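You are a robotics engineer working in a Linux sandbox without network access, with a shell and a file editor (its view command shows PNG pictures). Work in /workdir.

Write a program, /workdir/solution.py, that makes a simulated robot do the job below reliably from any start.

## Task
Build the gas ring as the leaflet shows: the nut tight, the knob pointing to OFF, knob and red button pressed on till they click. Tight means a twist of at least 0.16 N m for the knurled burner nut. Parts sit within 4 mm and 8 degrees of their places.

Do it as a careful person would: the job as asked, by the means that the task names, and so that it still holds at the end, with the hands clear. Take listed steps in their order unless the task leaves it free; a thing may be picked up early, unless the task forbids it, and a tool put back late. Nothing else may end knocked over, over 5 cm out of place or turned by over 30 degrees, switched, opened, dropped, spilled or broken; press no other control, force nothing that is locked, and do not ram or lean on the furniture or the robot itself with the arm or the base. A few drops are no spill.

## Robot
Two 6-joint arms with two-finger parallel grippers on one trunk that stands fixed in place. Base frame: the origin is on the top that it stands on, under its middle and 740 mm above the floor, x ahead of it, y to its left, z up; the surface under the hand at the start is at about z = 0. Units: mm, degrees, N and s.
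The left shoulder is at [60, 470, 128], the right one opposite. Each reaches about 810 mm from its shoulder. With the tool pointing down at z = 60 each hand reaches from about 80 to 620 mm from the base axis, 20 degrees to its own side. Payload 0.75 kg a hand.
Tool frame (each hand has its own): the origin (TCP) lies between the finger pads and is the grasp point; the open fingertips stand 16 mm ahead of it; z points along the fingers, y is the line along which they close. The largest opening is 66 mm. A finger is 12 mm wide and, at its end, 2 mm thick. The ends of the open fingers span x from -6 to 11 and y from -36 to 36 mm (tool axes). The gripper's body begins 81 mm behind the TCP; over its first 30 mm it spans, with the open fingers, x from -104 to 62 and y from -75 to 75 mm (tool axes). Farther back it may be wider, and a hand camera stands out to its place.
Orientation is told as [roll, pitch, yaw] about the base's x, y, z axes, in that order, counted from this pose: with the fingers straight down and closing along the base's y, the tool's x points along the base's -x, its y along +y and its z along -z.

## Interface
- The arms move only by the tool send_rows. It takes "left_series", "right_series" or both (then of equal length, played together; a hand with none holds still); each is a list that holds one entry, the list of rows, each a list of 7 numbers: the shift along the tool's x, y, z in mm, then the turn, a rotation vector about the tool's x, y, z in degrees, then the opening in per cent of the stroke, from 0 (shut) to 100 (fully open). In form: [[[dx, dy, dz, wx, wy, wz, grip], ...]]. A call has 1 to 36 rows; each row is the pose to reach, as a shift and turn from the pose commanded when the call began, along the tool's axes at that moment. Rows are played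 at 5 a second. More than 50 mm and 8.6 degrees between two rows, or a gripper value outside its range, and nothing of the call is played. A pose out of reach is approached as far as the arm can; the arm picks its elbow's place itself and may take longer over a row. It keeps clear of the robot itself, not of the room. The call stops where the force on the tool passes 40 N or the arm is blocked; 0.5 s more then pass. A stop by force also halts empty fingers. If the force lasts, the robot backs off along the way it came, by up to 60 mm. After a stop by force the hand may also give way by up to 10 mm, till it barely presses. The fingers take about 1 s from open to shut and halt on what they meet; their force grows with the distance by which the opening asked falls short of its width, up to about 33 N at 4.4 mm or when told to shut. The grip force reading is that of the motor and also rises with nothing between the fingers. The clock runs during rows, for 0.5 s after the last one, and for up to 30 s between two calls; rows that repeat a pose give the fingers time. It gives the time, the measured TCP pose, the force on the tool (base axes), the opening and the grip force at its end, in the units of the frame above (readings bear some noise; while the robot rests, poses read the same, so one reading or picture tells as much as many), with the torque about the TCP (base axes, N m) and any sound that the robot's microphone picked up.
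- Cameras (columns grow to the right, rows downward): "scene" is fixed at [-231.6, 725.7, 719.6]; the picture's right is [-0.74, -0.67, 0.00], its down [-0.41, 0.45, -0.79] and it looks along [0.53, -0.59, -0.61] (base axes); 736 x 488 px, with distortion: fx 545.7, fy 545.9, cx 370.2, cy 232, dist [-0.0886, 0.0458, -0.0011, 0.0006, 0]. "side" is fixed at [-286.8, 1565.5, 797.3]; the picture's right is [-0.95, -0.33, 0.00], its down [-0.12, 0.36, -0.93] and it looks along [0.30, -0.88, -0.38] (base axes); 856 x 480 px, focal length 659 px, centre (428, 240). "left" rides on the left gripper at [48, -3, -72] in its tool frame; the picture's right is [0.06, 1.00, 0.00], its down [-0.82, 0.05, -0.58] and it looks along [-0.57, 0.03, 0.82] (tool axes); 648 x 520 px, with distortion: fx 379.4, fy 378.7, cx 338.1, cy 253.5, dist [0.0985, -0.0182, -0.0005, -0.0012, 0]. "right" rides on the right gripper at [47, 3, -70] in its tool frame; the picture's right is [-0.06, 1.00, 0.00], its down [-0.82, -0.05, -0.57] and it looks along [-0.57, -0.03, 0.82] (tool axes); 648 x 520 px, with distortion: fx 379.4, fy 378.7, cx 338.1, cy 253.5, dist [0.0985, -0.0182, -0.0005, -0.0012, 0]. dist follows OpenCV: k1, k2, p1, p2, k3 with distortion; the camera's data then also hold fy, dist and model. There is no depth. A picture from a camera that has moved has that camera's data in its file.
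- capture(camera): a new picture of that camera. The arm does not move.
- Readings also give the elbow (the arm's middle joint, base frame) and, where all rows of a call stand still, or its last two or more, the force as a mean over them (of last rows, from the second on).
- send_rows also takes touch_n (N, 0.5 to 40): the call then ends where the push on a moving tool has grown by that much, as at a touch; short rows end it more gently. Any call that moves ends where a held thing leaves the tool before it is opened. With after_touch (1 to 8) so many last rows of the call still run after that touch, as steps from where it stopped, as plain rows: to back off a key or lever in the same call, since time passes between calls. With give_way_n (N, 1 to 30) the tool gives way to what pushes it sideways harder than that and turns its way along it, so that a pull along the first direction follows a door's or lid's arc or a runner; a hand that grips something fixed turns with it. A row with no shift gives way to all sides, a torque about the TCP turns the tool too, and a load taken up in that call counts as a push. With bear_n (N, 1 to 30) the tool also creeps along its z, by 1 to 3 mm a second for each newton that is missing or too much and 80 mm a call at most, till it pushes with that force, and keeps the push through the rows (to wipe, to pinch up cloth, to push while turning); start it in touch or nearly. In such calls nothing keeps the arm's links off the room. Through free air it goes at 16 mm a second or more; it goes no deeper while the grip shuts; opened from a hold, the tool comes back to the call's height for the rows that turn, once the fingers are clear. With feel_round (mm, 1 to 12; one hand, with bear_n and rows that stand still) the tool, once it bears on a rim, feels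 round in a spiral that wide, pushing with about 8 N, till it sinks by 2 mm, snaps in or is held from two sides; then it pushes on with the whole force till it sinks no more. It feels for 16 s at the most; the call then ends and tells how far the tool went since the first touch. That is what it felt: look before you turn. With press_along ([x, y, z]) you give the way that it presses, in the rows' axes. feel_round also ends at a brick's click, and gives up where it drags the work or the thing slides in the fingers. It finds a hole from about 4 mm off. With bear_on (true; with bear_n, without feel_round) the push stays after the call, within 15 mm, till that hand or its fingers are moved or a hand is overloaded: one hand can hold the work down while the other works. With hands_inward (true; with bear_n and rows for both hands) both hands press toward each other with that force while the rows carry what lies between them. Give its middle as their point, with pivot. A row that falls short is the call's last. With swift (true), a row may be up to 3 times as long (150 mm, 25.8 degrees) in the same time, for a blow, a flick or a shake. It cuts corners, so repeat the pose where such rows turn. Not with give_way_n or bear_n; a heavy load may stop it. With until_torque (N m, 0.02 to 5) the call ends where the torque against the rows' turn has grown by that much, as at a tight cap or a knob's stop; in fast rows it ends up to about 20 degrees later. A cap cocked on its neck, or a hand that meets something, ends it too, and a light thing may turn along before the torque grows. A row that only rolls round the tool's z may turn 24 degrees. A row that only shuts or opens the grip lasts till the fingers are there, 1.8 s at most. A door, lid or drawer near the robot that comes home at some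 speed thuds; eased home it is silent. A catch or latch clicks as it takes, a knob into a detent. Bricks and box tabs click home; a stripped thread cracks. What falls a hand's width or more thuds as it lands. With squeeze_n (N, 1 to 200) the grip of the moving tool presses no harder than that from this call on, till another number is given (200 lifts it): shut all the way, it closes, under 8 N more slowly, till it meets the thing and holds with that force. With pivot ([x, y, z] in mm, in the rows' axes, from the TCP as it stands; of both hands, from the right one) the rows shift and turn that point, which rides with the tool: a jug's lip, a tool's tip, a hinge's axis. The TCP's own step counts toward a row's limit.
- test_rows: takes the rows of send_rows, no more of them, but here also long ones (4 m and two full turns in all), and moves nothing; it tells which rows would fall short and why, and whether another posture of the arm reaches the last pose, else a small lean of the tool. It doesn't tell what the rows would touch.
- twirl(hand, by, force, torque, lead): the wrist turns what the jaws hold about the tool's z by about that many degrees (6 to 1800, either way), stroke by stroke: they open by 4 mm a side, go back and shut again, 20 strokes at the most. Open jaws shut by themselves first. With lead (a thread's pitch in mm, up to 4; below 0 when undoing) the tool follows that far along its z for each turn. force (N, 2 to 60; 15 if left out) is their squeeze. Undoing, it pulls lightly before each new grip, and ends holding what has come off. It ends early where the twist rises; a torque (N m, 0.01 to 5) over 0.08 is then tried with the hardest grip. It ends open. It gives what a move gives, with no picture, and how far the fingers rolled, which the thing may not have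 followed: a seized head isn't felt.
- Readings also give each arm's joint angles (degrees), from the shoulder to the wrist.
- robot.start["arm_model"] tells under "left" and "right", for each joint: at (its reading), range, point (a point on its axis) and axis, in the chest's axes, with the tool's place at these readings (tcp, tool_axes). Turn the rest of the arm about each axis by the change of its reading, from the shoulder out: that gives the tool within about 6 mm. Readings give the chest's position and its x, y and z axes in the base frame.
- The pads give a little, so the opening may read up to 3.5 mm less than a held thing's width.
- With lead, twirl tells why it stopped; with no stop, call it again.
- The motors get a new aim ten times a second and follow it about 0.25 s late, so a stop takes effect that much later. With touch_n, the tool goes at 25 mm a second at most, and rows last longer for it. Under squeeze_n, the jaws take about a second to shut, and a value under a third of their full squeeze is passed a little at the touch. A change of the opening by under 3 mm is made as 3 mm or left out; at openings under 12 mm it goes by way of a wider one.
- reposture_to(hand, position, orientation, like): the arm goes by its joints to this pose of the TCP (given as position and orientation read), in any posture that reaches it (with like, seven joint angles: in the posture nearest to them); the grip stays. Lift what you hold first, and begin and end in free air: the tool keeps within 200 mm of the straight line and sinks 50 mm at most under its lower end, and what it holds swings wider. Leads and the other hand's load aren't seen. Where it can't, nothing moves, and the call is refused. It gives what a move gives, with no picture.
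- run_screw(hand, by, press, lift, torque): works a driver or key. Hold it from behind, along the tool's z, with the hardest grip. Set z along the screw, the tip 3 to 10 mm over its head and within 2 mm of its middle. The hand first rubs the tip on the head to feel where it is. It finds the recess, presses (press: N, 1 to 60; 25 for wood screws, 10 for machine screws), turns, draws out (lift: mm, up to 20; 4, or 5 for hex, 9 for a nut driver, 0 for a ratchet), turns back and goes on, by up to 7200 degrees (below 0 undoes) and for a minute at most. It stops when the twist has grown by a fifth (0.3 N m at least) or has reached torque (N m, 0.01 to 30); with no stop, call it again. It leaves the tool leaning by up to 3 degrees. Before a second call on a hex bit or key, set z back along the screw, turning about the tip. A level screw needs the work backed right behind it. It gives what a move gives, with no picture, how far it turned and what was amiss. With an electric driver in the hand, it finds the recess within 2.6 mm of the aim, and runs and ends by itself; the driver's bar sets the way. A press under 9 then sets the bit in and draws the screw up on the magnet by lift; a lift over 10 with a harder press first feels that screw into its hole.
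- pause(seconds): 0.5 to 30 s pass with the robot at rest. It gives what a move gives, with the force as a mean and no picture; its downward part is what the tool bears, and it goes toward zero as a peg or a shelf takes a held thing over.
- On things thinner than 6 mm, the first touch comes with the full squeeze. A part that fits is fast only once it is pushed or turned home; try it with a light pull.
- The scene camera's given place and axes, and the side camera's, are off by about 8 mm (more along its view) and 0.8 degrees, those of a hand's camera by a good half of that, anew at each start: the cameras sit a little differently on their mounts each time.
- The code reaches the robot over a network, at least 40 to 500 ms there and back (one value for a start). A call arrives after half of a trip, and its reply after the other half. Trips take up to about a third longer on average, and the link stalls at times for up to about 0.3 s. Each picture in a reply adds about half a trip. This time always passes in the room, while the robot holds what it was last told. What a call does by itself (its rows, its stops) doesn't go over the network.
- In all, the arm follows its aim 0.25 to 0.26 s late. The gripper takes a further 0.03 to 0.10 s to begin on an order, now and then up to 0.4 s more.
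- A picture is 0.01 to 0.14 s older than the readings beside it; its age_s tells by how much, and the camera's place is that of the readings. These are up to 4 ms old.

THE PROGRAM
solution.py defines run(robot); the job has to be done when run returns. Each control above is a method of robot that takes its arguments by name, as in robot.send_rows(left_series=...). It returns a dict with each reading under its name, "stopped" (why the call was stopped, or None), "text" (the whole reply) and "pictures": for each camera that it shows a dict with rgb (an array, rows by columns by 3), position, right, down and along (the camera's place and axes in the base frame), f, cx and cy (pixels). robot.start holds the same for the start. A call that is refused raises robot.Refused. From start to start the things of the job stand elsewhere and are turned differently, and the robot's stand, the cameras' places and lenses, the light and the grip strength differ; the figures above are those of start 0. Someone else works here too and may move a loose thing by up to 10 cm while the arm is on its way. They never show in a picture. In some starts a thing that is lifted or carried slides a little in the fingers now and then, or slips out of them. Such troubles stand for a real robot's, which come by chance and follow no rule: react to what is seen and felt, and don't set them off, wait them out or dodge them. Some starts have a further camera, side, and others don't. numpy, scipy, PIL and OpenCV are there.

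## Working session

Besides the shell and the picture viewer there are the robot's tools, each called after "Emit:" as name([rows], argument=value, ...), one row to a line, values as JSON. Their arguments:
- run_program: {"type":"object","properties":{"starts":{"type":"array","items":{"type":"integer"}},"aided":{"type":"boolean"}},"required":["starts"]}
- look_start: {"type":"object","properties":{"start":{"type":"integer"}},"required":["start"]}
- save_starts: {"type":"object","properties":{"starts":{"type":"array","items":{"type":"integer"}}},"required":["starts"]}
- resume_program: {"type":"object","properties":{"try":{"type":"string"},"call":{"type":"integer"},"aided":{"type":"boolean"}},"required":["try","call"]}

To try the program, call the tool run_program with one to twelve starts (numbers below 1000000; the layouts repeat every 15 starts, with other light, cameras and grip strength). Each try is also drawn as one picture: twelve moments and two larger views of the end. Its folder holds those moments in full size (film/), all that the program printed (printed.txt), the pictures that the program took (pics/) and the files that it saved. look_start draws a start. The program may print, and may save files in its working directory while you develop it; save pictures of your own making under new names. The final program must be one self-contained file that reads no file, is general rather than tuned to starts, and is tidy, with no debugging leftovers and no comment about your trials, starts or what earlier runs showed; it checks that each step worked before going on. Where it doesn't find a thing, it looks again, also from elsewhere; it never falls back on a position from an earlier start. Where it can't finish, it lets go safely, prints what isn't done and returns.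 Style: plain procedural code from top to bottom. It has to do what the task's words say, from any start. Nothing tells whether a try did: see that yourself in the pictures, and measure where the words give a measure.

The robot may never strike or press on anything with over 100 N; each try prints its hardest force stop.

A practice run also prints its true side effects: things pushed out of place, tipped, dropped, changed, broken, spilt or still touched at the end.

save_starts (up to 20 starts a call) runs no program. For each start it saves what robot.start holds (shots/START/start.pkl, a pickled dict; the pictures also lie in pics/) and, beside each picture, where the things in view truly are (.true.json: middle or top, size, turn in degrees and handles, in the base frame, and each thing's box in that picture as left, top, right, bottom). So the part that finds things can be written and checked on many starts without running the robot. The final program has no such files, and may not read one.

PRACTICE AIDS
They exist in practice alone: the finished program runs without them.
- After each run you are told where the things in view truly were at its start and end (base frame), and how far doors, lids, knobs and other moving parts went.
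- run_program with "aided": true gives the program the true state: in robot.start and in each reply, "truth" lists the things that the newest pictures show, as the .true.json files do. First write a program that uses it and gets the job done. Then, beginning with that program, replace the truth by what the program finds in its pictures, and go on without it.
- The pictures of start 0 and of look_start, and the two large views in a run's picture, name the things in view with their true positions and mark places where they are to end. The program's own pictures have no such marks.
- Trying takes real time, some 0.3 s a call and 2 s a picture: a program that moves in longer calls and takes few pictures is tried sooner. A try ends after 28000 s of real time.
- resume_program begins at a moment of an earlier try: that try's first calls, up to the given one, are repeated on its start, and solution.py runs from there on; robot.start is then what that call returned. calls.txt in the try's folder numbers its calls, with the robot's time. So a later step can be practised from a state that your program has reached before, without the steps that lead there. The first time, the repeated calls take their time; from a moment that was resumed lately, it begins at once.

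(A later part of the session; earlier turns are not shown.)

```bash
cd /workdir && cat src/1_geometry.py src/2_shapes.py src/3_arms.py
```

```text
"""Builds the gas ring as its leaflet shows.

The hand cameras are first calibrated against the stand, the mat and the fingers. Each part is then
found by its colour, measured by fitting its shape to the pictures, picked up, measured again in the
fingers and put in its place. Lengths are in mm, angles in degrees, poses are 4 x 4 matrices.
"""
import functools
import itertools
from types import SimpleNamespace

import cv2
import numpy as np
from numpy.linalg import inv, norm
from scipy.optimize import least_squares
from scipy.spatial import cKDTree
from scipy.spatial.transform import Rotation

HANDS = ("left", "right")
job = SimpleNamespace()  # the robot and all that is known about it and the table; filled by begin()


# ---------------------------------------------------------------- geometry

def pose(shift=(0, 0, 0), turn=(0, 0, 0)):
    """Pose from a shift and a rotation vector."""
    T = np.eye(4)
    T[:3, :3] = cv2.Rodrigues(np.radians(np.array(turn, float)))[0]
    T[:3, 3] = shift
    return T


def yaw(angle, shift=(0, 0, 0)):
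    return pose(shift, (0, 0, angle))


def pitch(angle, shift=(0, 0, 0)):
    return pose(shift, (0, angle, 0))


def rise(height):
    return pose((0, 0, height))


def apply(T, points):
    return np.asarray(points, float) @ T[:3, :3].T + T[:3, 3]


def turn_of(T):
    return Rotation.from_matrix(T[:3, :3]).as_rotvec(degrees=True)


def nudge(T, step, about=(0, 0, 0)):
    """T shifted by step[:3] and turned by step[3:] about its own point `about`, along the outer axes."""
    centre = apply(T, about)
    return pose(centre + step[:3], step[3:]) @ pose(-centre) @ T


def step_between(A, B):
    """The step that nudges A into B."""
    return np.r_[B[:3, 3] - A[:3, 3], turn_of(B @ inv(A))]


def angle_between(a, b):
    return np.degrees(np.arctan2(norm(np.cross(a, b)), np.dot(a, b)))


def bearing(v):
    return np.degrees(np.arctan2(v[1], v[0]))


def heading(angle):
    return np.array([np.cos(np.radians(angle)), np.sin(np.radians(angle)), 0])


def nearest_turn(T, like, symmetry):
    """T turned about its own z by a multiple of `symmetry`, or freely if that is 0, to lie like the other pose."""
    angle = bearing((inv(T) @ like)[:3, 0])
    return T @ yaw(symmetry * round(angle / symmetry) if symmetry else angle)


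def project(lens, points):
    """Pixels of points given in the camera's axes."""
    depth = np.maximum(points[..., 2], 1.0)
    x, y = points[..., 0] / depth, points[..., 1] / depth
    k1, k2, p1, p2 = lens.dist[:4]
    r = np.minimum(x * x + y * y, 2.5)
    gain = 1 + k1 * r + k2 * r * r
    return np.stack([lens.fx * (x * gain + 2 * p1 * x * y + p2 * (r + 2 * x * x)) + lens.cx,
                     lens.fy * (y * gain + p1 * (r + 2 * y * y) + 2 * p2 * x * y) + lens.cy], -1)


def on_plane(lens, camera, pixels, height):
    """Where the rays through these pixels meet a level plane; rays that miss it end far away."""
    matrix = np.array([[lens.fx, 0, lens.cx], [0, lens.fy, lens.cy], [0, 0, 1]])
    flat = cv2.undistortPoints(np.array(pixels, float).reshape(-1, 1, 2), matrix, lens.dist).reshape(-1, 2)
    rays = np.c_[flat, np.ones(len(flat))] @ camera[:3, :3].T
    return camera[:3, 3] + rays * ((height - camera[2, 3]) / np.minimum(rays[:, 2], -1e-3))[:, None]
# ---------------------------------------------------------------- shapes

def circle(radius, corners):
    angles = np.arange(corners) * 2 * np.pi / corners
    return max(radius, 1e-3) * np.c_[np.cos(angles), np.sin(angles)]


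def rectangle(x0, x1, y0, y1):
    return np.array([[x0, y0], [x1, y0], [x1, y1], [x0, y1]], float)


def rounded(*corners):
    """An outline from (x, y, cut, pieces): each corner is cut back along both sides and joined by an arc in pieces."""
    points = []
    for before, (x, y, cut, pieces), after in zip(corners[-1:] + corners, corners, corners[1:] + corners[:1]):
        a, b = (np.subtract(end[:2], (x, y)) / norm(np.subtract(end[:2], (x, y))) for end in (before, after))
        points += [(x, y) + cut * (a * (1 - np.sin(t)) + b * (1 - np.cos(t))) for t in np.linspace(0, np.pi / 2, pieces + 1)]
    return np.array(points)


def loft(colour, loops, T=np.eye(4)):
    """A solid through (outline, height) loops: outer walls run upward, inner walls downward."""
    vertices = np.concatenate([np.c_[loop, np.full(len(loop), z)] for loop, z in loops])
    n = len(loops[0][0])
    i, j = np.arange(n), (np.arange(n) + 1) % n
    faces = np.concatenate([np.c_[i, j, j + n, i + n] + k * n for k in range(len(loops) - 1)])
    return colour, apply(T, vertices), faces


def lathe(colour, profile, corners=32, T=np.eye(4)):
    return loft(colour, [(circle(r, corners), z) for r, z in profile], T)


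def shrunk(outline, hub=None):
    """The outline drawn together to a point, which closes a loft."""
    hub = outline.mean(0) if hub is None else hub
    return hub + (outline - hub) * 1e-4


def prism(colour, outline, z0, z1, T=np.eye(4), top=None, hub=None):
    top = outline if top is None else top
    return loft(colour, [(shrunk(outline, hub), z0), (outline, z0), (top, z1), (shrunk(top, hub), z1)], T)


def block(colour, x0, x1, y0, y1, z0, z1, T=np.eye(4)):
    return prism(colour, rectangle(x0, x1, y0, y1), z0, z1, T)


def spot(colour, outline, T):
    """A flat mark that faces along the z of T."""
    return loft(colour, [(outline, 0), (shrunk(outline), 0)], T)


def surface_points(quads, spacing=4.0):
    points = []
    for a, b, c, d in quads:
        s = np.linspace(0, 1, int(max(norm(b - a), norm(c - d)) / spacing) + 2)[:, None, None]
        t = np.linspace(0, 1, int(max(norm(d - a), norm(c - b)) / spacing) + 2)[None, :, None]
        points.append(((a + (b - a) * s) * (1 - t) + (d + (c - d) * s) * t).reshape(-1, 3))
    points = np.concatenate(points)
    return points[np.unique(np.round(points / spacing), axis=0, return_index=True)[1]]


def shape(*solids):
    """Joins solids into a mesh with its edges and a cloud of points on its surface."""
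    starts = np.cumsum([0] + [len(solid[1]) for solid in solids])
    vertices = np.concatenate([solid[1] for solid in solids])
    faces = np.concatenate([solid[2] + start for solid, start in zip(solids, starts)])
    colours = np.array([solid[0] for solid in solids for _ in solid[2]])
    quads = vertices[faces]
    normals = np.cross(quads[:, 2] - quads[:, 0], quads[:, 3] - quads[:, 1])
    normals /= norm(normals, axis=1, keepdims=True) + 1e-12
    owner = {(a, b): k for k, face in enumerate(faces) for a, b in zip(face, np.roll(face, -1))}
    edges = np.array([(a, b, k, owner.get((b, a), k)) for (a, b), k in owner.items()
                      if norm(vertices[a] - vertices[b]) > 0.05 and (a < b or (b, a) not in owner)])
    flatness = np.where(edges[:, 2] == edges[:, 3], 0, (normals[edges[:, 2]] * normals[edges[:, 3]]).sum(1))
    bent = flatness < 0.99999
    return SimpleNamespace(vertices=vertices, faces=faces, colours=colours, normals=normals, edges=edges[bent],
                           sharp=flatness[bent] < 0.82, cloud=surface_points(quads),
                           painted=np.concatenate([[np.ptp(v[:, 2]) < 1e-6] * len(f) for _, v, f in solids]),
                           centre=(vertices.min(0) + vertices.max(0)) / 2)


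SOCKET_ANGLES = (45, 135, 225, 315)
KNOB_SPINDLE, BUTTON_SPINDLE = (-142.0, 0.0), (-142.0, -53.6)
SUPPORT_HOLDERS = [(113.5, -180 - 58 * k, 0) for k in range(4)]
HEAD_CUPS = list(itertools.product((-111.3, -47.2), (-360, -295), [0]))
MAT_TOP = 8.0


def stand_solids():
    """The stand about the foot of its ring's axis, with the valve box toward -x."""
    solids = [lathe("blue", [(98.2, 56.3), (108, 56.3), (108, 72.1), (98.2, 72.1), (98.2, 56.3)], 72),
              lathe("blue", [(22.1, 8), (22.1, 30.2), (20, 30.2), (20, 36), (0, 36)], 24),
              lathe("blue", [(10.1, 15), (10.1, 120)], 16, pitch(-90, (0, 0, 19.8))),
              block("brass", -8.5, 8.5, -8.5, 8.5, 36, 53.1),
              lathe("other", [(2.9, 53.1), (2.9, 70), (0, 70)], 12),
              block("other", -162.5, -114.7, -76.6, 36.8, 0, 33.2),
              lathe("brass", [(5.3, 36.8), (5.3, 69.9), (0, 69.9)], 12, pose((-138.1, 0, 18), (-90, 0, 0)))]
    wall, hole = rectangle(107.9, 138.4, -9.7, 9.7), rectangle(112.8, 133.8, -4.95, 4.95)
    for angle in SOCKET_ANGLES:
        solids += [loft("blue", [(wall, 58.6), (wall, 80), (hole, 80), (hole, 58.6)], yaw(angle)),
                   block("blue", 104.7, 137.5, -9.6, 9.6, 0, 56.3, yaw(angle)),
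                   block("blue", 15, 105.7, -6.6, 6.6, 9.2, 18.5, yaw(angle))]
    for x, y in (KNOB_SPINDLE, BUTTON_SPINDLE):
        solids += [lathe("brass", [(8.1, 33.2), (8.1, 37.1), (0, 37.1)], 6, pose((x, y, 0))),
                   lathe("brass", [(2.8, 37.1), (2.8, 46.2), (0, 46.2)], 12, pose((x, y, 0)))]
    return solids


def cross_solids():
    tip = [38.3 * heading(0) + 13 * heading(a) for a in np.linspace(-90, 90, 11)]
    fillet = [(21, 21, 0) + 8 * heading(a) for a in np.linspace(-90, -180, 5)]
    outline = np.concatenate([apply(yaw(a), tip + fillet) for a in range(0, 360, 90)])[:, :2]
    square = 9.5 * outline / np.abs(outline).max(1, keepdims=True)
    body = loft("rust", [(outline, 0), (outline, 20), (square, 20), (square, 0), (outline, 0)])
    return [body] + [spot("black", circle(8.5, 24), yaw(a) @ pose((38, 0, 20.05))) for a in range(0, 360, 90)]


def knob_solids():
    """The knob with its mark toward +x."""
    bar = [(rounded(*[(x, y, 2.1 - inset, 3) for x, y in rectangle(inset - 14.8, 14.8 - inset, inset - 5.8, 5.8 - inset)]), z)
           for inset, z in rounded((0, 12, 0, 0), (0, 26.1, 2, 3), (2, 26.1, 0, 0))[:-1]]
    return [lathe("white", rounded((0, 0, 0, 0), (15.4, 0, 0, 0), (14.7, 13.6, 1.5, 3), (0, 13.6, 0, 0))),
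            loft("white", bar + [(shrunk(bar[0][0]), 26.1)]),
            spot("red", rectangle(0.5, 13.5, -1.5, 1.5), rise(26.4))]


def finger_solids(width, base=False):
    """The fingers at an opening, in the tool's axes, with or without their bulky bases."""
    solids = []
    for side in (1, -1):
        def section(x0, x1, y0, y1):
            return rectangle(x0, x1, *sorted((side * (width / 2 + y0), side * (width / 2 + y1))))
        solids.append(prism("black", section(-19.4, 18.1, 5, 25.8), -34, 16, top=section(-1.35, 8.6, 0, 2)))
        if base:
            solids.append(prism("black", section(-21, 36, 8, 42), -42, -35))
    return solids


BORE = spot("black", circle(3, 12), pitch(180, (0, 0, -0.05)))
STAND = shape(*stand_solids())
MAT = shape(block("mat", -150, 150, -400, 400, -MAT_TOP, 0))
MAT_FITTINGS = shape(*[block("mat", -15.5, 15.5, -9.5, 9.5, 0, 20, pose(place)) for place in SUPPORT_HOLDERS],
                     *[lathe("mat", [(14, 0), (14, 11), (8.5, 11), (8.5, 0)], 16, pose(place)) for place in HEAD_CUPS])
RING = shape(lathe("steel", [(60, 0), (92.5, 0), (96, 24.4), (106, 24.4), (105, 26), (94.9, 26), (92, 5.9), (88.5, 2.7),
                             (63.2, 2.7), (63.2, 18.9), (60, 18.9), (60, 0)], 72))
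CROSS = shape(*cross_solids())
NUT = shape(lathe("brass", [(3.2, 2.5), (14.3, 2.5), (14.0, 16), (3.2, 16), (3.2, 2.5)]),
            lathe("brass", [(3.2, 2.5), (3.2, 0), (8, 0), (8, 2.5)], 16))
HEAD = shape(lathe("grey", [(7.6, 14.2), (15.3, 14.2), (15.35, 27.2), (14.5, 29.6), (12.6, 31.8), (9.3, 33.7), (0, 34)]),
             lathe("black", [(0, 0), (7.6, 0), (7.6, 14.2)], 24))
SUPPORT = shape(prism("black", rounded((9.9, 0, 1.8, 1), (9.9, 44, 6, 4), (-76.4, 44, 2.3, 3), (-76.4, 36.1, 2.3, 3),
                                       (-9.9, 27.1, 4.5, 3), (-9.9, 0, 1.8, 1)), -4.4, 4.4, pose(turn=(90, 0, 0)), hub=(0, 35)))
KNOB = shape(*knob_solids(), BORE)
BUTTON = shape(lathe("red", rounded((0, 0, 0, 0), (9.4, 0, 0, 0), (8.9, 18.6, 1, 3), (0, 18.6, 0, 0))), BORE)
# ---------------------------------------------------------------- arms

SHOULDER = {"left": np.array([60.0, 470, 128]), "right": np.array([60.0, -470, 128])}
UPPER_ARM, FOREARM, WRIST_TO_TCP = (60.0, 0, 300), 300.0, 199.7
JOINT_LOW, JOINT_HIGH = np.array([-165, -98, 26, -150, 10, -168]), np.array([165, 66, 172, 150, 121, 168])
PLAY = np.array([0.14, 0.95, 0.35, 0.14, 0.2, 0.17])  # about how far each joint trails its command
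MOST_SAG = np.array([0.8, 3.0, 2.5, 1.5, 2.0, 1.5])  # and how far its weight may pull it off
FINGERS_DOWN = pitch(180)
STROKE = 66.0


class Unfinished(Exception):
    """The job cannot go on."""


class Setback(Exception):
    """A step has gone wrong, and can be tried again."""


def side_of(hand):
    return 1 if hand == "left" else -1


def other(hand):
    return "right" if hand == "left" else "left"


def forward(hand, q):
    elbow = yaw(q[0], SHOULDER[hand]) @ pitch(q[1]) @ pitch(q[2], UPPER_ARM)
    return elbow @ yaw(q[3], (0, 0, FOREARM)) @ pitch(q[4]) @ yaw(q[5]) @ rise(WRIST_TO_TCP)


def joints_for(hand, T):
    """Joint angles for one tool pose or a stack of them; beyond its reach the elbow is stretched."""
    wrist = T[..., :3, 3] - T[..., :3, 2] * WRIST_TO_TCP - SHOULDER[hand]
    upper, crook = norm(UPPER_ARM), np.arctan2(UPPER_ARM[0], UPPER_ARM[2])
    waist = np.arctan2(wrist[..., 1], wrist[..., 0])
    bend = np.arccos(np.clip(((wrist ** 2).sum(-1) - upper ** 2 - FOREARM ** 2) / (2 * upper * FOREARM), -1, 1))
    lean = (np.arctan2(norm(wrist[..., :2], axis=-1), wrist[..., 2])
            - np.arctan2(FOREARM * np.sin(bend), upper + FOREARM * np.cos(bend)))
    forearm = Rotation.from_euler("ZY", np.stack([waist, lean + bend], -1)).as_matrix()
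    M = forearm.swapaxes(-1, -2) @ T[..., :3, :3]
    return np.degrees(np.stack([waist, lean - crook, bend + crook, np.arctan2(M[..., 1, 2], M[..., 0, 2]),
                                np.arccos(np.clip(M[..., 2, 2], -1, 1)), np.arctan2(M[..., 2, 1], -M[..., 2, 0])], -1))


def joint_room(hand, T):
    """Degrees left to the nearest joint limit at true tool poses; below zero they are out of reach."""
    q = joints_for(hand, T) - job.arms[hand].offsets
    return np.minimum(q - JOINT_LOW, JOINT_HIGH - q).min(-1)


def loading(q):
    """How friction grows in the joints as the arm reaches out."""
    reach = 305 * np.sin(np.radians(q[1] + 11)) + FOREARM * np.sin(np.radians(q[1] + q[2]))
    return np.array([1, 0.2 + 0.0024 * reach, 1, 1, 1, 1])


def tool(hand):
    """Where the tool truly is."""
    arm = job.arms[hand]
    return forward(hand, arm.joints + arm.offsets)


def take_readings(reply):
    for hand, arm in job.arms.items():
        arm.read = pose(reply[hand + "_position"])
        arm.read[:3, :3] = Rotation.from_euler("xyz", reply[hand + "_orientation"], degrees=True).as_matrix()
        arm.read = arm.read @ FINGERS_DOWN
        arm.joints = joints_for(hand, arm.read)
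        arm.posture, arm.width = list(reply[hand + "_joint angles"]), reply[hand + "_grip_width"]
        arm.force = np.array(reply[hand + "_wrist_force"])
        if arm.load:
            arm.load.pose = tool(hand) @ arm.seating
    job.clicks += any(sound in str(reply.get("heard")) for sound in ("click", "snap"))
    return reply


def rows_for(hand, commands):
    arm = job.arms[hand]
    origin, turn, rows = inv(forward(hand, arm.command)), np.zeros(3), []
    for step in [origin @ forward(hand, q) for q in commands]:
        short = turn_of(step)
        turn = min(short, short * (1 - 360 / max(norm(short), 1e-6)), key=lambda way: norm(way - turn))
        rows.append([*map(float, step[:3, 3]), *map(float, turn), 100 * arm.opening / STROKE])
    return rows


def in_short_steps(hand, commands):
    """The commands, with more put between those that lie too far apart for one row."""
    steps = []
    for before, after in zip([job.arms[hand].command, *commands], commands):
        change = step_between(forward(hand, before), forward(hand, after))
        only_rolls = np.allclose(before[:5], after[:5])
        count = int(max(norm(change[:3]) / 45, norm(change[3:]) / (22 if only_rolls else 8))) + 1
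        steps += list(np.linspace(before, after, count + 1)[1:])
    return steps


def send(hand, commands, opening=None, **options):
    """Plays commanded joint angles as rows. Returns the reply, with `done` if all of them were played."""
    arm, commands = job.arms[hand], in_short_steps(hand, commands)
    arm.opening = arm.opening if opening is None else float(np.clip(opening, 0, STROKE))
    for first in range(0, len(commands), 18):
        chunk = commands[first:first + 18]
        reply = take_readings(job.robot.send_rows(**{hand + "_series": [rows_for(hand, chunk)]}, **options))
        reply["done"] = not reply["stopped"] and "out of reach" not in reply["text"]
        arm.command = chunk[-1]
        if not reply["done"] or "bear_n" in options:
            arm.command, arm.adrift = arm.joints, True
        if arm.load and arm.width < 0.4 * arm.grasp.width:
            part, arm.load = arm.load, None
            part.held = False
            raise Setback(f"the {part.kind.name} has slipped out of the fingers")
        if not reply["done"]:
            break
    return reply


def renew_command(hand):
    """After a stop the commanded pose is only roughly known; this sets it anew, which needs free air."""
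    arm = job.arms[hand]
    T = forward(hand, arm.joints + arm.sag)
    orientation = Rotation.from_matrix((T @ FINGERS_DOWN)[:3, :3]).as_euler("xyz", degrees=True)
    try:
        reply = job.robot.reposture_to(hand=hand, position=T[:3, 3].tolist(), orientation=orientation.tolist(), like=arm.posture)
    except job.robot.Refused:
        return
    arm.command, arm.adrift = joints_for(hand, T), bool(reply["stopped"])
    note('renewed', hand, joints_for(hand, T) - arm.joints, reply['clock'])
    take_readings(reply)


def follow(hand, path, opening=None, free=True, **options):
    """Moves through true joint angles. Friction makes each joint trail its command and weight pulls it off, so it is
    commanded ahead by both; a move through free air brings them up to date."""
    arm = job.arms[hand]
    start, lag, ways = arm.joints, arm.command - arm.joints, np.zeros(6)
    path, commands = np.array(path) - arm.offsets, []
    turned_up = lag > arm.sag
    for before, q in zip([start, *path], path):
        turning = np.abs(q - before) > 0.03
        ways = np.where(turning, np.sign(q - before), ways)
        lag = np.where(turning, arm.sag + ways * arm.play * loading(q), lag)
        commands.append(q + lag)
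    reply = send(hand, commands + commands[-1:] * 2, opening, **options)
    if free and reply["done"]:
        miss = np.clip(path[-1] - arm.joints, -2, 2) * np.abs(ways)
        usual = np.clip(miss, -PLAY - 0.3, PLAY + 0.3)
        reversed_nearby = ((ways > 0) != turned_up) & (np.abs(path - start).max() < 8)
        play = np.clip(arm.play + 0.2 * ways * usual * reversed_nearby, 0.6 * PLAY, 1.4 * PLAY)
        sag = arm.sag + miss - 0.35 * usual + ways * (arm.play - play) * loading(path[-1])
        arm.sag, arm.play = np.clip(sag, -MOST_SAG, MOST_SAG), play
    return reply


def line(hand, start, end, pace):
    """Joint angles along a straight line, at most `pace` mm apart."""
    step = step_between(start, end)
    count = int(max(norm(step[:3]) / pace, norm(step[3:]) / 6)) + 1
    return [joints_for(hand, nudge(start, step * (k + 1) / count)) for k in range(count)]


def move(hand, T, pace=20, opening=None, **options):
    return follow(hand, line(hand, tool(hand), T, pace), opening, **options)


def settle(hand, T, within=0.5):
    """Moves to T and corrects until the tool is over it; a small error in height is left alone."""
    for attempt in range(7):
        miss = step_between(T, tool(hand))
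        if norm(miss[:2]) < within * (1 + attempt / 4) and abs(miss[2]) < 1.5 and norm(miss[3:]) < 0.7:
            return True
        held_up = attempt > 2 and norm(miss[:3]) > 7
        if held_up or not move(hand, rise(miss[2] - 0.3 if abs(miss[2]) < 1.2 else 0) @ T, 6)["done"]:
            return False
    return norm(step_between(T, tool(hand))[:3]) < 3


def arrive_from_above(hand, T, within):
    """Comes straight down to T, again and again until the tool ends right over it; friction then acts in the joints
    as it will on the way further down. Returns whether it has come near."""
    for attempt in range(6):
        path = line(hand, tool(hand), rise(7) @ T, 6) + [joints_for(hand, rise(height) @ T) for height in (7, 4, 2, 0)]
        if not follow(hand, path)["done"]:
            return False
        miss = step_between(T, tool(hand))
        if norm(miss[:2]) < within * (1 + attempt / 4) and abs(miss[2]) < 2.5:
            return True
    return norm(miss[:2]) < 3


def grip(hand, opening, **options):
    """Opens or shuts the fingers and returns the width that they reach."""
    send(hand, [job.arms[hand].command] * 3, opening, **options)
    return job.arms[hand].width


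def roll(hand, angle, pace=20, **options):
    """Turns the last joint alone to an angle. Returns whether it got there."""
    command = job.arms[hand].command
    count = int(abs(angle - command[5]) / pace) + 1
    return send(hand, list(np.linspace(command, np.r_[command[:5], angle], count + 1)[1:]), **options)["done"]


def bear_down(hand, force, rows=2, **options):
    """Presses straight down with a force."""
    return send(hand, [job.arms[hand].command] * rows, bear_n=force, press_along=(-tool(hand)[2, :3]).tolist(), **options)


def swing(hand, start, end, height):
    """Tool poses along a move by the joints that rises to at least `height` between its ends."""
    q0, q1 = joints_for(hand, start), joints_for(hand, end)
    count = 2
    while True:
        even = np.linspace(0, 1, count + 1)
        shares = (even + even ** 2 * (3 - 2 * even)) / 2
        poses = np.array([forward(hand, q0 + (q1 - q0) * share) for share in shares])
        ramps = np.minimum(start[2, 3] + 700 * shares, end[2, 3] + 700 * (1 - shares))
        poses[:, 2, 3] = np.maximum(poses[:, 2, 3], np.minimum(ramps, height))
        steps = np.array([step_between(A, B) for A, B in zip(poses, poses[1:])])
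        excess = max(norm(steps[:, :3], axis=1).max() / 32, norm(steps[:, 3:], axis=1).max() / 6.5)
        if excess <= 1:
            return poses[1:]
        count = int(count * excess) + 1
```

```bash
cd /workdir && cat src/4_vision.py src/5_room.py
```

```text
# ---------------------------------------------------------------- pictures

# A tone is (warmth, greenness, brightness), counted from the mat's own tone. Each colour is a few clusters of tones,
# given by their mean and their spread.
COLOURS = {
    "mat": [(0.0, 0.0, 0.1, 0.04, 0.015, 0.45), (0.05, 0.01, -0.5, 0.07, 0.025, 0.5)],
    "wood": [(0.24, -0.1, 0.85, 0.12, 0.03, 0.17), (0.38, -0.125, 0.45, 0.09, 0.02, 0.22),
             (0.5, -0.1, 0.2, 0.07, 0.02, 0.25), (0.62, -0.09, -0.15, 0.08, 0.02, 0.3),
             (0.8, -0.06, -0.7, 0.12, 0.03, 0.4)],
    "blue": [(-0.53, -0.1, -0.2, 0.12, 0.025, 0.45), (-0.69, -0.07, -0.4, 0.08, 0.02, 0.35),
             (-0.65, -0.02, -0.9, 0.24, 0.03, 0.5)],
    "grey": [(-0.09, -0.13, -0.25, 0.06, 0.015, 0.45), (0.05, -0.125, -0.9, 0.11, 0.022, 0.5)],
    "black": [(-0.09, -0.17, -0.9, 0.06, 0.02, 0.55), (0.03, -0.15, -1.3, 0.1, 0.04, 0.4),
              (0.05, -0.17, -2.0, 0.2, 0.04, 0.5)],
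    "rust": [(0.25, -0.16, -0.45, 0.08, 0.015, 0.4), (0.26, -0.15, -1.1, 0.1, 0.025, 0.5)],
    "brass": [(0.8, 0.16, 0.3, 0.2, 0.05, 0.4), (1.2, 0.22, -0.3, 0.15, 0.04, 0.4), (1.35, 0.32, -0.9, 0.37, 0.12, 0.5)],
    "red": [(0.6, -0.37, 0.0, 0.28, 0.07, 0.7), (1.05, -0.58, -0.2, 0.21, 0.08, 0.4),
            (1.47, -0.7, -0.5, 0.2, 0.05, 0.4), (1.5, -0.54, -1.1, 0.26, 0.08, 0.5)],
    "white": [(0.01, -0.13, 0.7, 0.09, 0.02, 0.25), (0.15, -0.115, 0.25, 0.1, 0.015, 0.4)],
    "steel": [(0.01, -0.14, 0.3, 0.08, 0.02, 0.5), (0.2, -0.12, -0.35, 0.11, 0.02, 0.5)],
}
GROUNDS = ("mat", "wood", "blue")
TONE_LOW, TONE_STEP, TONE_COUNT = np.array([-1.5, -0.8, -2.6]), np.array([0.03, 0.015, 0.15]), (128, 96, 26)


def colour_tables():
    """For each colour and each cell of the tone space, how surely that tone shows the colour; the last entry
    stands for burnt-out pixels."""
    cells = TONE_LOW + TONE_STEP * (np.indices(TONE_COUNT).reshape(3, -1).T + 0.5)
    density = {colour: sum(np.exp(-0.5 * np.square((cells - c[:3]) / c[3:]).sum(1)) / np.prod(c[3:])
                           for c in clusters) / len(clusters) for colour, clusters in COLOURS.items()}
    weight = {colour: 1 if colour in GROUNDS else 0.04 for colour in COLOURS}
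    total = sum(weight[colour] * density[colour] for colour in COLOURS) + 0.3
    burnt_out = {"white": 0.5, "wood": 0.6, "steel": 0.5}
    return {colour: np.float32(np.r_[own / (total + (1 - weight[colour]) * own), burnt_out.get(colour, 0)])
            for colour, own in density.items()}


COLOUR_TABLES = colour_tables()


def tones_of(rgb):
    red, green, blue = cv2.split(np.log(cv2.GaussianBlur(rgb.astype(np.float32), (0, 0), 1.0) + 4))
    return cv2.merge([red - blue, green - (red + blue) / 2, (red + green + blue) / 3])


def mat_tone(tones):
    """The colour of the mat in a picture, or None if little of it shows."""
    sample = tones[::3, ::3].reshape(-1, 3)
    green = sample[(np.abs(sample[:, 0] - 0.1) < 0.25) & (np.abs(sample[:, 1] - 0.17) < 0.07) & (sample[:, 2] > 3.5)]
    return np.median(green, axis=0) if len(green) > 0.04 * len(sample) else None


def tone_cells(tones):
    cells = np.moveaxis(((tones - TONE_LOW) / TONE_STEP).astype(np.int32), -1, 0)
    return np.ravel_multi_index(cells, TONE_COUNT, mode="clip").astype(np.int32)


def camera_of(shot):
    arm = job.arms[shot.hand]
    return forward(shot.hand, shot.joints + arm.offsets) @ arm.mount


def finger_mask(shot):
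    mask = np.zeros(shot.image.shape[:2], np.uint8)
    to_camera = inv(job.arms[shot.hand].mount)
    for _, vertices, faces in finger_solids(shot.width, base=True):
        pixels = project(shot.lens, apply(to_camera, surface_points(vertices[faces], 8)))
        cv2.fillConvexPoly(mask, cv2.convexHull(np.clip(pixels, -3000, 3000).astype(np.int32)), 1)
    return cv2.dilate(mask, np.ones((7, 7), np.uint8)) > 0


def look(hand):
    arm = job.arms[hand]
    picture = job.robot.capture(camera=hand)["pictures"][hand]
    lens = SimpleNamespace(fx=picture["f"], fy=picture.get("fy", picture["f"]), cx=picture["cx"], cy=picture["cy"],
                           dist=np.array(picture.get("dist", np.zeros(5)), float))
    if arm.mount is None:
        given = pose(picture["position"])
        given[:3, :3] = Rotation.from_matrix(np.c_[picture["right"], picture["down"], picture["along"]]).as_matrix()
        arm.mount = arm.given_mount = inv(arm.read) @ given
    tones = tones_of(picture["rgb"])
    tone = mat_tone(tones)
    if tone is not None:
        arm.tones.append(tone)
    shot = SimpleNamespace(hand=hand, lens=lens, joints=arm.joints, width=arm.width,
                           image=cv2.GaussianBlur(picture["rgb"], (0, 0), 0.6),
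                           cells=tone_cells(tones - np.median(arm.tones or [(0.08, 0.16, 4.7)], axis=0)))
    shot.cells[shot.image.min(2) > 225] = -1
    shot.blocked = finger_mask(shot)
    return shot


def likeness(shot, colour):
    """For each pixel, from 0 to 1, how surely it shows this colour."""
    return COLOUR_TABLES[colour][shot.cells]


def clearness(shot, points):
    """For each point, from 0 to 1, how well the shot shows it: not if the stand is in the way or the light too bright."""
    local = apply(inv(camera_of(shot)), points)
    seen, clear = in_picture(shot, local), np.zeros(len(points))
    column, row = np.round(project(shot.lens, local[seen])).astype(int).T
    cells = shot.cells[row, column]
    clear[seen] = np.where(cells < 0, 0.2, 1.01 - COLOUR_TABLES["blue"][cells])
    return clear


def in_picture(shot, points):
    """Which points, given in the camera's axes, lie in the picture and not behind the fingers."""
    pixels = np.round(project(shot.lens, points)).astype(int)
    size = np.array(shot.blocked.shape[::-1])
    inside = (pixels > 3).all(1) & (pixels < size - 4).all(1) & (norm(points[:, :2], axis=1) < 1.3 * points[:, 2])
    inside[inside] = ~shot.blocked[pixels[inside, 1], pixels[inside, 0]]
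    return inside


def hidden(mesh, M, points):
    """Which points lie behind a mesh; M and the points are in the camera's axes."""
    quads, normals = apply(M, mesh.vertices)[mesh.faces], mesh.normals @ M[:3, :3].T
    distance = (quads[:, 0] * normals).sum(1)
    facing = (distance < 0) & (quads[:, :, 2].min(1) > 5)
    quads, normals, distance = quads[facing], normals[facing], distance[facing]
    ranges = norm(points, axis=1)
    rays = points / ranges[:, None]
    through = np.ones((len(points), len(quads)), bool)
    for k in range(4):
        through &= rays @ np.cross(quads[:, k], quads[:, (k + 1) % 4]).T <= 1e-9
    i, j = np.nonzero(through)
    behind = np.zeros(len(points), bool)
    behind[i[distance[j] / np.minimum((rays[i] * normals[j]).sum(1), -1e-9) < ranges[i] - 0.6]] = True
    return behind


def visible_edges(shot, mesh, M, screens=()):
    """Points along the edges of a mesh that show in the shot, with their pixels and outward normals."""
    vertices = apply(M, mesh.vertices)
    front = (vertices[mesh.faces[:, 0]] * (mesh.normals @ M[:3, :3].T)).sum(1) < 0
    a, b, face, twin = mesh.edges.T
    rim = front[face] != front[twin]
    shown = np.nonzero((rim | mesh.sharp & front[face]) & (np.maximum(vertices[a, 2], vertices[b, 2]) > 15))[0]
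    ranges = np.maximum(norm(vertices[a[shown]] + vertices[b[shown]], axis=1) / 2, 40)
    lengths = norm(vertices[a[shown]] - vertices[b[shown]], axis=1) * shot.lens.fx / ranges
    ends = np.r_[0, np.cumsum(lengths)]
    along = np.arange(0.5, ends[-1], np.clip(ends[-1] / 900, 2.5, 7))
    k = np.searchsorted(ends, along) - 1
    edge, share = shown[k], (along - ends[k]) / lengths[k]
    runs = mesh.vertices[b[edge]] - mesh.vertices[a[edge]]
    points = mesh.vertices[a[edge]] + runs * share[:, None]
    keep = in_picture(shot, apply(M, points))
    for screen, S in [(mesh, M), *screens]:
        keep[keep] = ~hidden(screen, S, apply(M, points[keep]))
    edge, points, runs = edge[keep], points[keep], runs[keep]
    pixels = project(shot.lens, apply(M, points))
    runs = project(shot.lens, apply(M, points + 0.1 * runs / norm(runs, axis=1, keepdims=True))) - pixels
    runs *= (np.where(front[face[edge]], 1, -1) / (norm(runs, axis=1) + 1e-9))[:, None]
    return SimpleNamespace(points=points, pixels=pixels, normals=np.c_[-runs[:, 1], runs[:, 0]], rim=rim[edge],
                           colours=mesh.colours[np.where(front[face[edge]], face[edge], twin[edge])])


def slopes(image, edges, reach):
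    """How an image changes along the normals of edge points, at each half pixel within reach."""
    offsets = np.arange(-reach - 1.5, reach + 1.6, 0.5)
    total = 0
    for side in (-1.5, 0, 1.5):
        centres = edges.pixels + side * edges.normals[:, ::-1] * (1, -1)
        grid = (centres[:, None] + edges.normals[:, None] * offsets[:, None]).astype(np.float32)
        total = total + np.float32(cv2.remap(image, grid, None, cv2.INTER_LINEAR, borderMode=cv2.BORDER_REPLICATE))
    return offsets[2:-2], (total[:, 4:] + total[:, 3:-1] - total[:, 1:-3] - total[:, :-4]) / 6


def match_edges(shot, mesh, M, reach, screens=()):
    """Finds the picture's edge near each edge point. A long reach takes only rims, by their colour."""
    edges = visible_edges(shot, mesh, M, screens)
    edges.found, edges.offsets = np.zeros(len(edges.points), bool), np.zeros(len(edges.points))
    if len(edges.points) == 0:
        return edges
    offsets, change = slopes(shot.image, edges, reach)
    strength = norm(change, axis=2)
    if reach > 6:
        strength[:] = 0
        for colour in set(edges.colours[edges.rim]) & set(COLOURS):
            own = edges.rim & (edges.colours == colour)
            strength[own] = -30 * slopes(likeness(shot, colour), edges, reach)[1][own]
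    before, middle, after = strength[:, :-2], strength[:, 1:-1], strength[:, 2:]
    peaks = np.where((middle >= before) & (middle > after) & (middle > 4), middle, 0)
    best = (np.sqrt(peaks) * np.exp(-(offsets[1:-1] / reach) ** 2)).argmax(1)
    before, middle, after, peak = (v[np.arange(len(best)), best] for v in (before, middle, after, peaks))
    edges.found = peak > 0
    edges.offsets = offsets[1:-1][best] + 0.25 * (before - after) / np.minimum(before - 2 * middle + after, -1e-6)
    return edges


def fit(terms, spread, reaches, start=None):
    """Fits meshes to pictures. Each term is (shot, mesh, place, screens): place(x) gives the mesh's pose in the
    camera's axes for the unknowns x, which are expected within `spread` of zero. Returns x and, for each term,
    the share of its edge points that meet an edge of the picture, and their number."""
    spread = np.array(spread, float)
    x = np.zeros(len(spread)) if start is None else np.array(start, float)
    for reach in reaches:
        rows, misses, weights, agreement = [], [], [], []
        for shot, mesh, place, screens in terms:
            M = place(x)
            edges = match_edges(shot, mesh, M, reach, screens)
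            agreement.append((np.sum(edges.found & (np.abs(edges.offsets) < 1.2)) / max(len(edges.found), 1),
                              len(edges.found)))
            points, pixels, normals = (v[edges.found] for v in (edges.points, edges.pixels, edges.normals))
            moved = np.array([apply(place(x + step), points) for step in 0.01 * np.eye(len(x))])
            rows.append(((project(shot.lens, moved) - pixels) * normals).sum(2).T / 0.01)
            misses.append(edges.offsets[edges.found])
            weights.append(np.full(len(points), min(0.4, 60 / max(len(points), 1)) * (3 / max(reach, 3))))
        rows, misses, weights = np.concatenate(rows), np.concatenate(misses), np.concatenate(weights)
        step = np.zeros(len(x))
        for scale in np.array([1, 0.5, 0.3, 0.25, 0.25, 0.25]) * reach:
            weighted = rows.T * (weights / (1 + ((rows @ step - misses) / scale) ** 2))
            step = np.linalg.solve(weighted @ rows + np.diag(spread ** -2), weighted @ misses - x / spread ** 2)
        x = x + step
    return x, np.array(agreement)


def pooled(agreement):
    """The share of edge points that agree, over several terms of a fit."""
    return agreement[:, 0] @ agreement[:, 1] / (agreement[:, 1].sum() + 5)


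def fit_near_or_far(terms, spread, start=None, other_starts=()):
    """The better of two fits: one that trusts the expected poses, and one that first seeks the rims by their colour.
    While a term agrees badly, the other starts are tried as well."""
    def merit(found):
        return found[1][:, 0] @ np.sqrt(found[1][:, 1])

    best = max((fit(terms, spread, reaches, start) for reaches in [(6, 5, 4, 3, 3), (16, 12, 8, 6, 4, 3, 3)]), key=merit)
    for start in other_starts:
        if best[1][:, 0].min() < 0.65:
            found = fit(terms, spread, (12, 8, 6, 5, 4, 3, 3), np.r_[start, np.zeros(len(spread) - len(start))])
            best = found if merit(found) > 1.1 * merit(best) else best
    return best


def match_colours(shot, mesh, T, span):
    """Slides the mesh's coloured silhouette over the picture by up to `span` pixels. Tells the pixel of its centre
    where it fits best, the area in square mm that speaks for it less that against it (votes), its whole area, and by
    how much its colours show more inside it than around it (contrast)."""
    M = inv(camera_of(shot)) @ T
    vertices, centre = apply(M, mesh.vertices), apply(M, mesh.centre)
    pixels = np.clip(project(shot.lens, vertices), -300, np.array(shot.blocked.shape[::-1]) + 300)
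    corner = np.floor(pixels.min(0)).astype(int) - 6
    size = (np.ceil((pixels.max(0) - corner) / 2) + 4).astype(int)
    names, labels = np.unique(mesh.colours, return_inverse=True)
    quads, canvas = vertices[mesh.faces], np.zeros(2 * size[::-1], np.uint8)
    front = np.nonzero((quads[:, 0] * (mesh.normals @ M[:3, :3].T)).sum(1) < 0)[0]
    polygons = np.round((pixels - corner) * 16).astype(np.int32)[mesh.faces]
    for k in front[np.argsort(-norm(quads[front].mean(1), axis=1) + 100 * mesh.painted[front])]:
        cv2.fillConvexPoly(canvas, polygons[k], int(labels[k]) + 1, shift=4)
    canvas = canvas[::2, ::2]
    wanted = [corner[k] - span + 2 * np.arange(size[k] + span) for k in (1, 0)]
    window = np.ix_(*(np.clip(wanted[k], 0, shot.blocked.shape[k] - 1) for k in (0, 1)))
    shown = ~shot.blocked[window] & (window[0] == wanted[0][:, None]) & (window[1] == wanted[1])
    likes = {label + 1: COLOUR_TABLES[colour][shot.cells[window]] for label, colour in enumerate(names)
             if colour in COLOURS and (canvas == label + 1).any()}
    votes = sum((cv2.matchTemplate((2 * like - 1) * shown, np.float32(canvas == label), cv2.TM_CCORR)
                 for label, like in likes.items()), np.zeros((span + 1, span + 1)))
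    row, column = np.unravel_index(votes.argmax(), votes.shape)
    under = np.s_[row:row + size[1], column:column + size[0]]
    like = np.max([np.zeros(shown.shape), *likes.values()], axis=0)[under]
    away = cv2.distanceTransform(np.uint8(canvas == 0), cv2.DIST_L2, 3)
    inside, around = (like[shown[under] & band] for band in (away == 0, (away > 1) & (away < 3.5)))
    cell = (2 * centre[2] / shot.lens.fx) ** 2
    return SimpleNamespace(pixel=project(shot.lens, centre) + 2 * np.array([column, row]) - span,
                           votes=votes.max() * cell, area=max(np.count_nonzero(canvas), 1) * cell,
                           contrast=inside.sum() / (len(inside) + 1) - around.sum() / (len(around) + 1))


def slide_to_colours(shots, mesh, T, span):
    """T shifted, at about its height, to where the shots show the mesh's colours, and how much of them it covers."""
    centre = apply(T, mesh.centre)
    normal = np.diag([1e-4, 1e-4, 0.5])
    target, total = normal @ centre, 0
    for shot in shots:
        camera = camera_of(shot)
        reach = int(span * shot.lens.fx / norm(centre - camera[:3, 3]) / 2) * 2
        match = match_colours(shot, mesh, T, reach)
        ray = on_plane(shot.lens, camera, match.pixel, 0)[0] - camera[:3, 3]
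        across = (np.eye(3) - np.outer(ray, ray) / ray.dot(ray)) * np.clip(match.votes / match.area, 0.01, 1) ** 2
        normal, target, total = normal + across, target + across @ camera[:3, 3], total + match.votes
    return pose(np.linalg.solve(normal, target) - centre) @ T, total / len(shots)
# ---------------------------------------------------------------- keeping clear

def column(x, y, radius, height):
    return lathe("other", [(radius, 0), (radius, height), (0, height)], 16, pose((x, y, 0)))


ROBOT = shape(column(0, 0, 48, 55), column(0, 0, 25, 400), *[column(x, y, radius, height) for x, y, _ in SHOULDER.values()
                                                             for radius, height in [(100, 25), (62, 150)]])
MAT_BORDER = MAT.cloud[(np.abs(MAT.cloud[:, :2]) > (145, 395)).any(1) & (MAT.cloud[:, 2] > -1)]
HAND_BODY = shape(block("other", -104, 62, -75, 75, -200, -81), block("other", 30, 70, -25, 25, -110, -58),
                  block("other", -21, 36, -55, 55, -81, -42))
HAND_CORNERS = np.array([*itertools.product((-104, 66), (-75, 75), (-81, -200)), (70, 0, -58)], float)


def off_the_mat(points):
    """How far points lie outside the mat along its x and its y; below zero is inside."""
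    return np.abs(apply(inv(job.mat), points)[..., :2]) - MAT.vertices[:, :2].max(0)


def above_ground(points):
    """How high points are over the mat or the table."""
    return points[..., 2] - (MAT_TOP if job.mat is None else np.where(off_the_mat(points).max(-1) < 0, MAT_TOP, 0))


def obstacles(but=None):
    """Points on everything that stands on the table, but for one part."""
    clouds = [ROBOT.cloud[::5], *job.scenery]
    clouds += [apply(job.stand, STAND.cloud)] if job.stand is not None else []
    clouds += [apply(part.pose, part.kind.mesh.cloud) for part in job.parts if part is not but and not part.held]
    return np.concatenate(clouds)


@functools.cache
def fingers(width):
    return shape(*finger_solids(width, base=True))


def hand_cloud(T, opening):
    return apply(T, np.r_[fingers(round(opening)).cloud, HAND_BODY.cloud[::11]])


def arm_cloud(hand):
    """Points on a hand and on what it holds."""
    arm = job.arms[hand]
    load = [apply(arm.load.pose, arm.load.kind.mesh.cloud)] if arm.load else []
    return np.concatenate([hand_cloud(tool(hand), arm.width), *load])


def gap_to(T, opening, cloud):
    """About how far the hand at pose T stays from the cloud's points, up to 40 mm."""
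    x, y, z = inv(T)[:3, :3] @ (cloud - T[:3, 3]).T
    near = (z < 56) & (z > -240) & (np.abs(x + 17) < 127) & (np.abs(y) < 115)
    x, y, z, half = x[near], np.abs(y[near]), z[near], opening / 2
    back = np.clip((16 - z) / 50, 0, 1)
    finger = np.maximum.reduce([z - 16, -36 - z, 0.93 * (-1.4 - 18 * back - x), x - 8.6 - 9.5 * back,
                                half + 5 * back - y, 0.9 * (y - half - 2 - 24 * back)])
    base = np.maximum.reduce([z + 34, -81 - z, -21 - x, x - 36, y - half - 42])
    camera = np.maximum.reduce([z + 58, -110 - z, 30 - x, x - 70, y - 25])
    body = np.maximum.reduce([z + 81, -200 - z, -104 - x, x - 62, y - 75])
    return np.minimum.reduce([finger, base, camera, body]).min(initial=40)


def clearance(T, opening, cloud):
    """The same for the cloud and the table."""
    tips = [(x, side * (opening / 2 + 2), 16) for x in (-1.4, 8.6) for side in (-1, 1)]
    return min(gap_to(T, opening, cloud), above_ground(apply(T, np.r_[HAND_CORNERS, tips])).min())


def accepted(hand, poses):
    """Whether the robot finds that the hand can go through these poses without meeting the robot's own body."""
    arm = job.arms[hand]
    picked = np.array(poses)[np.unique(np.linspace(0, len(poses) - 1, 36).astype(int))]
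    rows = rows_for(hand, joints_for(hand, picked) - arm.offsets)
    return "would fall short" not in job.robot.test_rows(**{hand + "_series": [rows]})["text"]


def way_to(hand, T):
    """Tool poses along the lowest way to T that keeps the hand and its load clear of everything, or None."""
    arm, start, cloud = job.arms[hand], tool(hand), np.r_[obstacles(), arm_cloud(other(hand))]
    tree = cKDTree(cloud) if arm.load else None

    def room(P):
        gap = clearance(P, arm.opening, cloud)
        if arm.load:
            carried = apply(P @ arm.seating, arm.load.kind.mesh.cloud[::4])
            gap = min(gap, tree.query(carried, distance_upper_bound=40)[0].min(), above_ground(carried).min())
        return gap

    needed = min(15, room(start) - 2, room(T) - 2)
    lowest, limit = min(start[2, 3], T[2, 3]), min(-4, joint_room(hand, start) - 1)
    for height in np.arange(lowest, max(lowest + 1, 300), 20):
        poses = swing(hand, start, T, height)
        if joint_room(hand, poses).min() > limit and all(room(P) >= needed for P in poses) and accepted(hand, poses):
            return poses
    return None


def home(hand):
    return yaw(-15 * side_of(hand), (300, side_of(hand) * 480, 240)) @ FINGERS_DOWN


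def go(hand, T):
    """Takes the hand to T; if there is no straight way, then from higher up or from a high pose on its own side."""
    def along(poses):
        reply = follow(hand, joints_for(hand, poses))
        if "force" in str(reply["stopped"]):
            raise Setback(f"the {hand} hand has met something on its way")
        return reply["done"]

    if job.arms[hand].adrift:
        renew_command(hand)
    drawn_back = pose(np.r_[0.08 * (SHOULDER[hand] - tool(hand)[:3, 3])[:2], 60]) @ tool(hand)
    for stop in (None, drawn_back, home(hand)):
        if stop is not None and (poses := way_to(hand, stop)) is not None:
            along(poses)
        if (poses := way_to(hand, T)) is not None:
            return along(poses)
    return False


def go_home(hand):
    return norm(step_between(tool(hand), home(hand))) < 40 or go(hand, home(hand))


def travel(hand, T):
    """Like go, after the other hand has made room."""
    go_home(other(hand))
    return go(hand, T)
```

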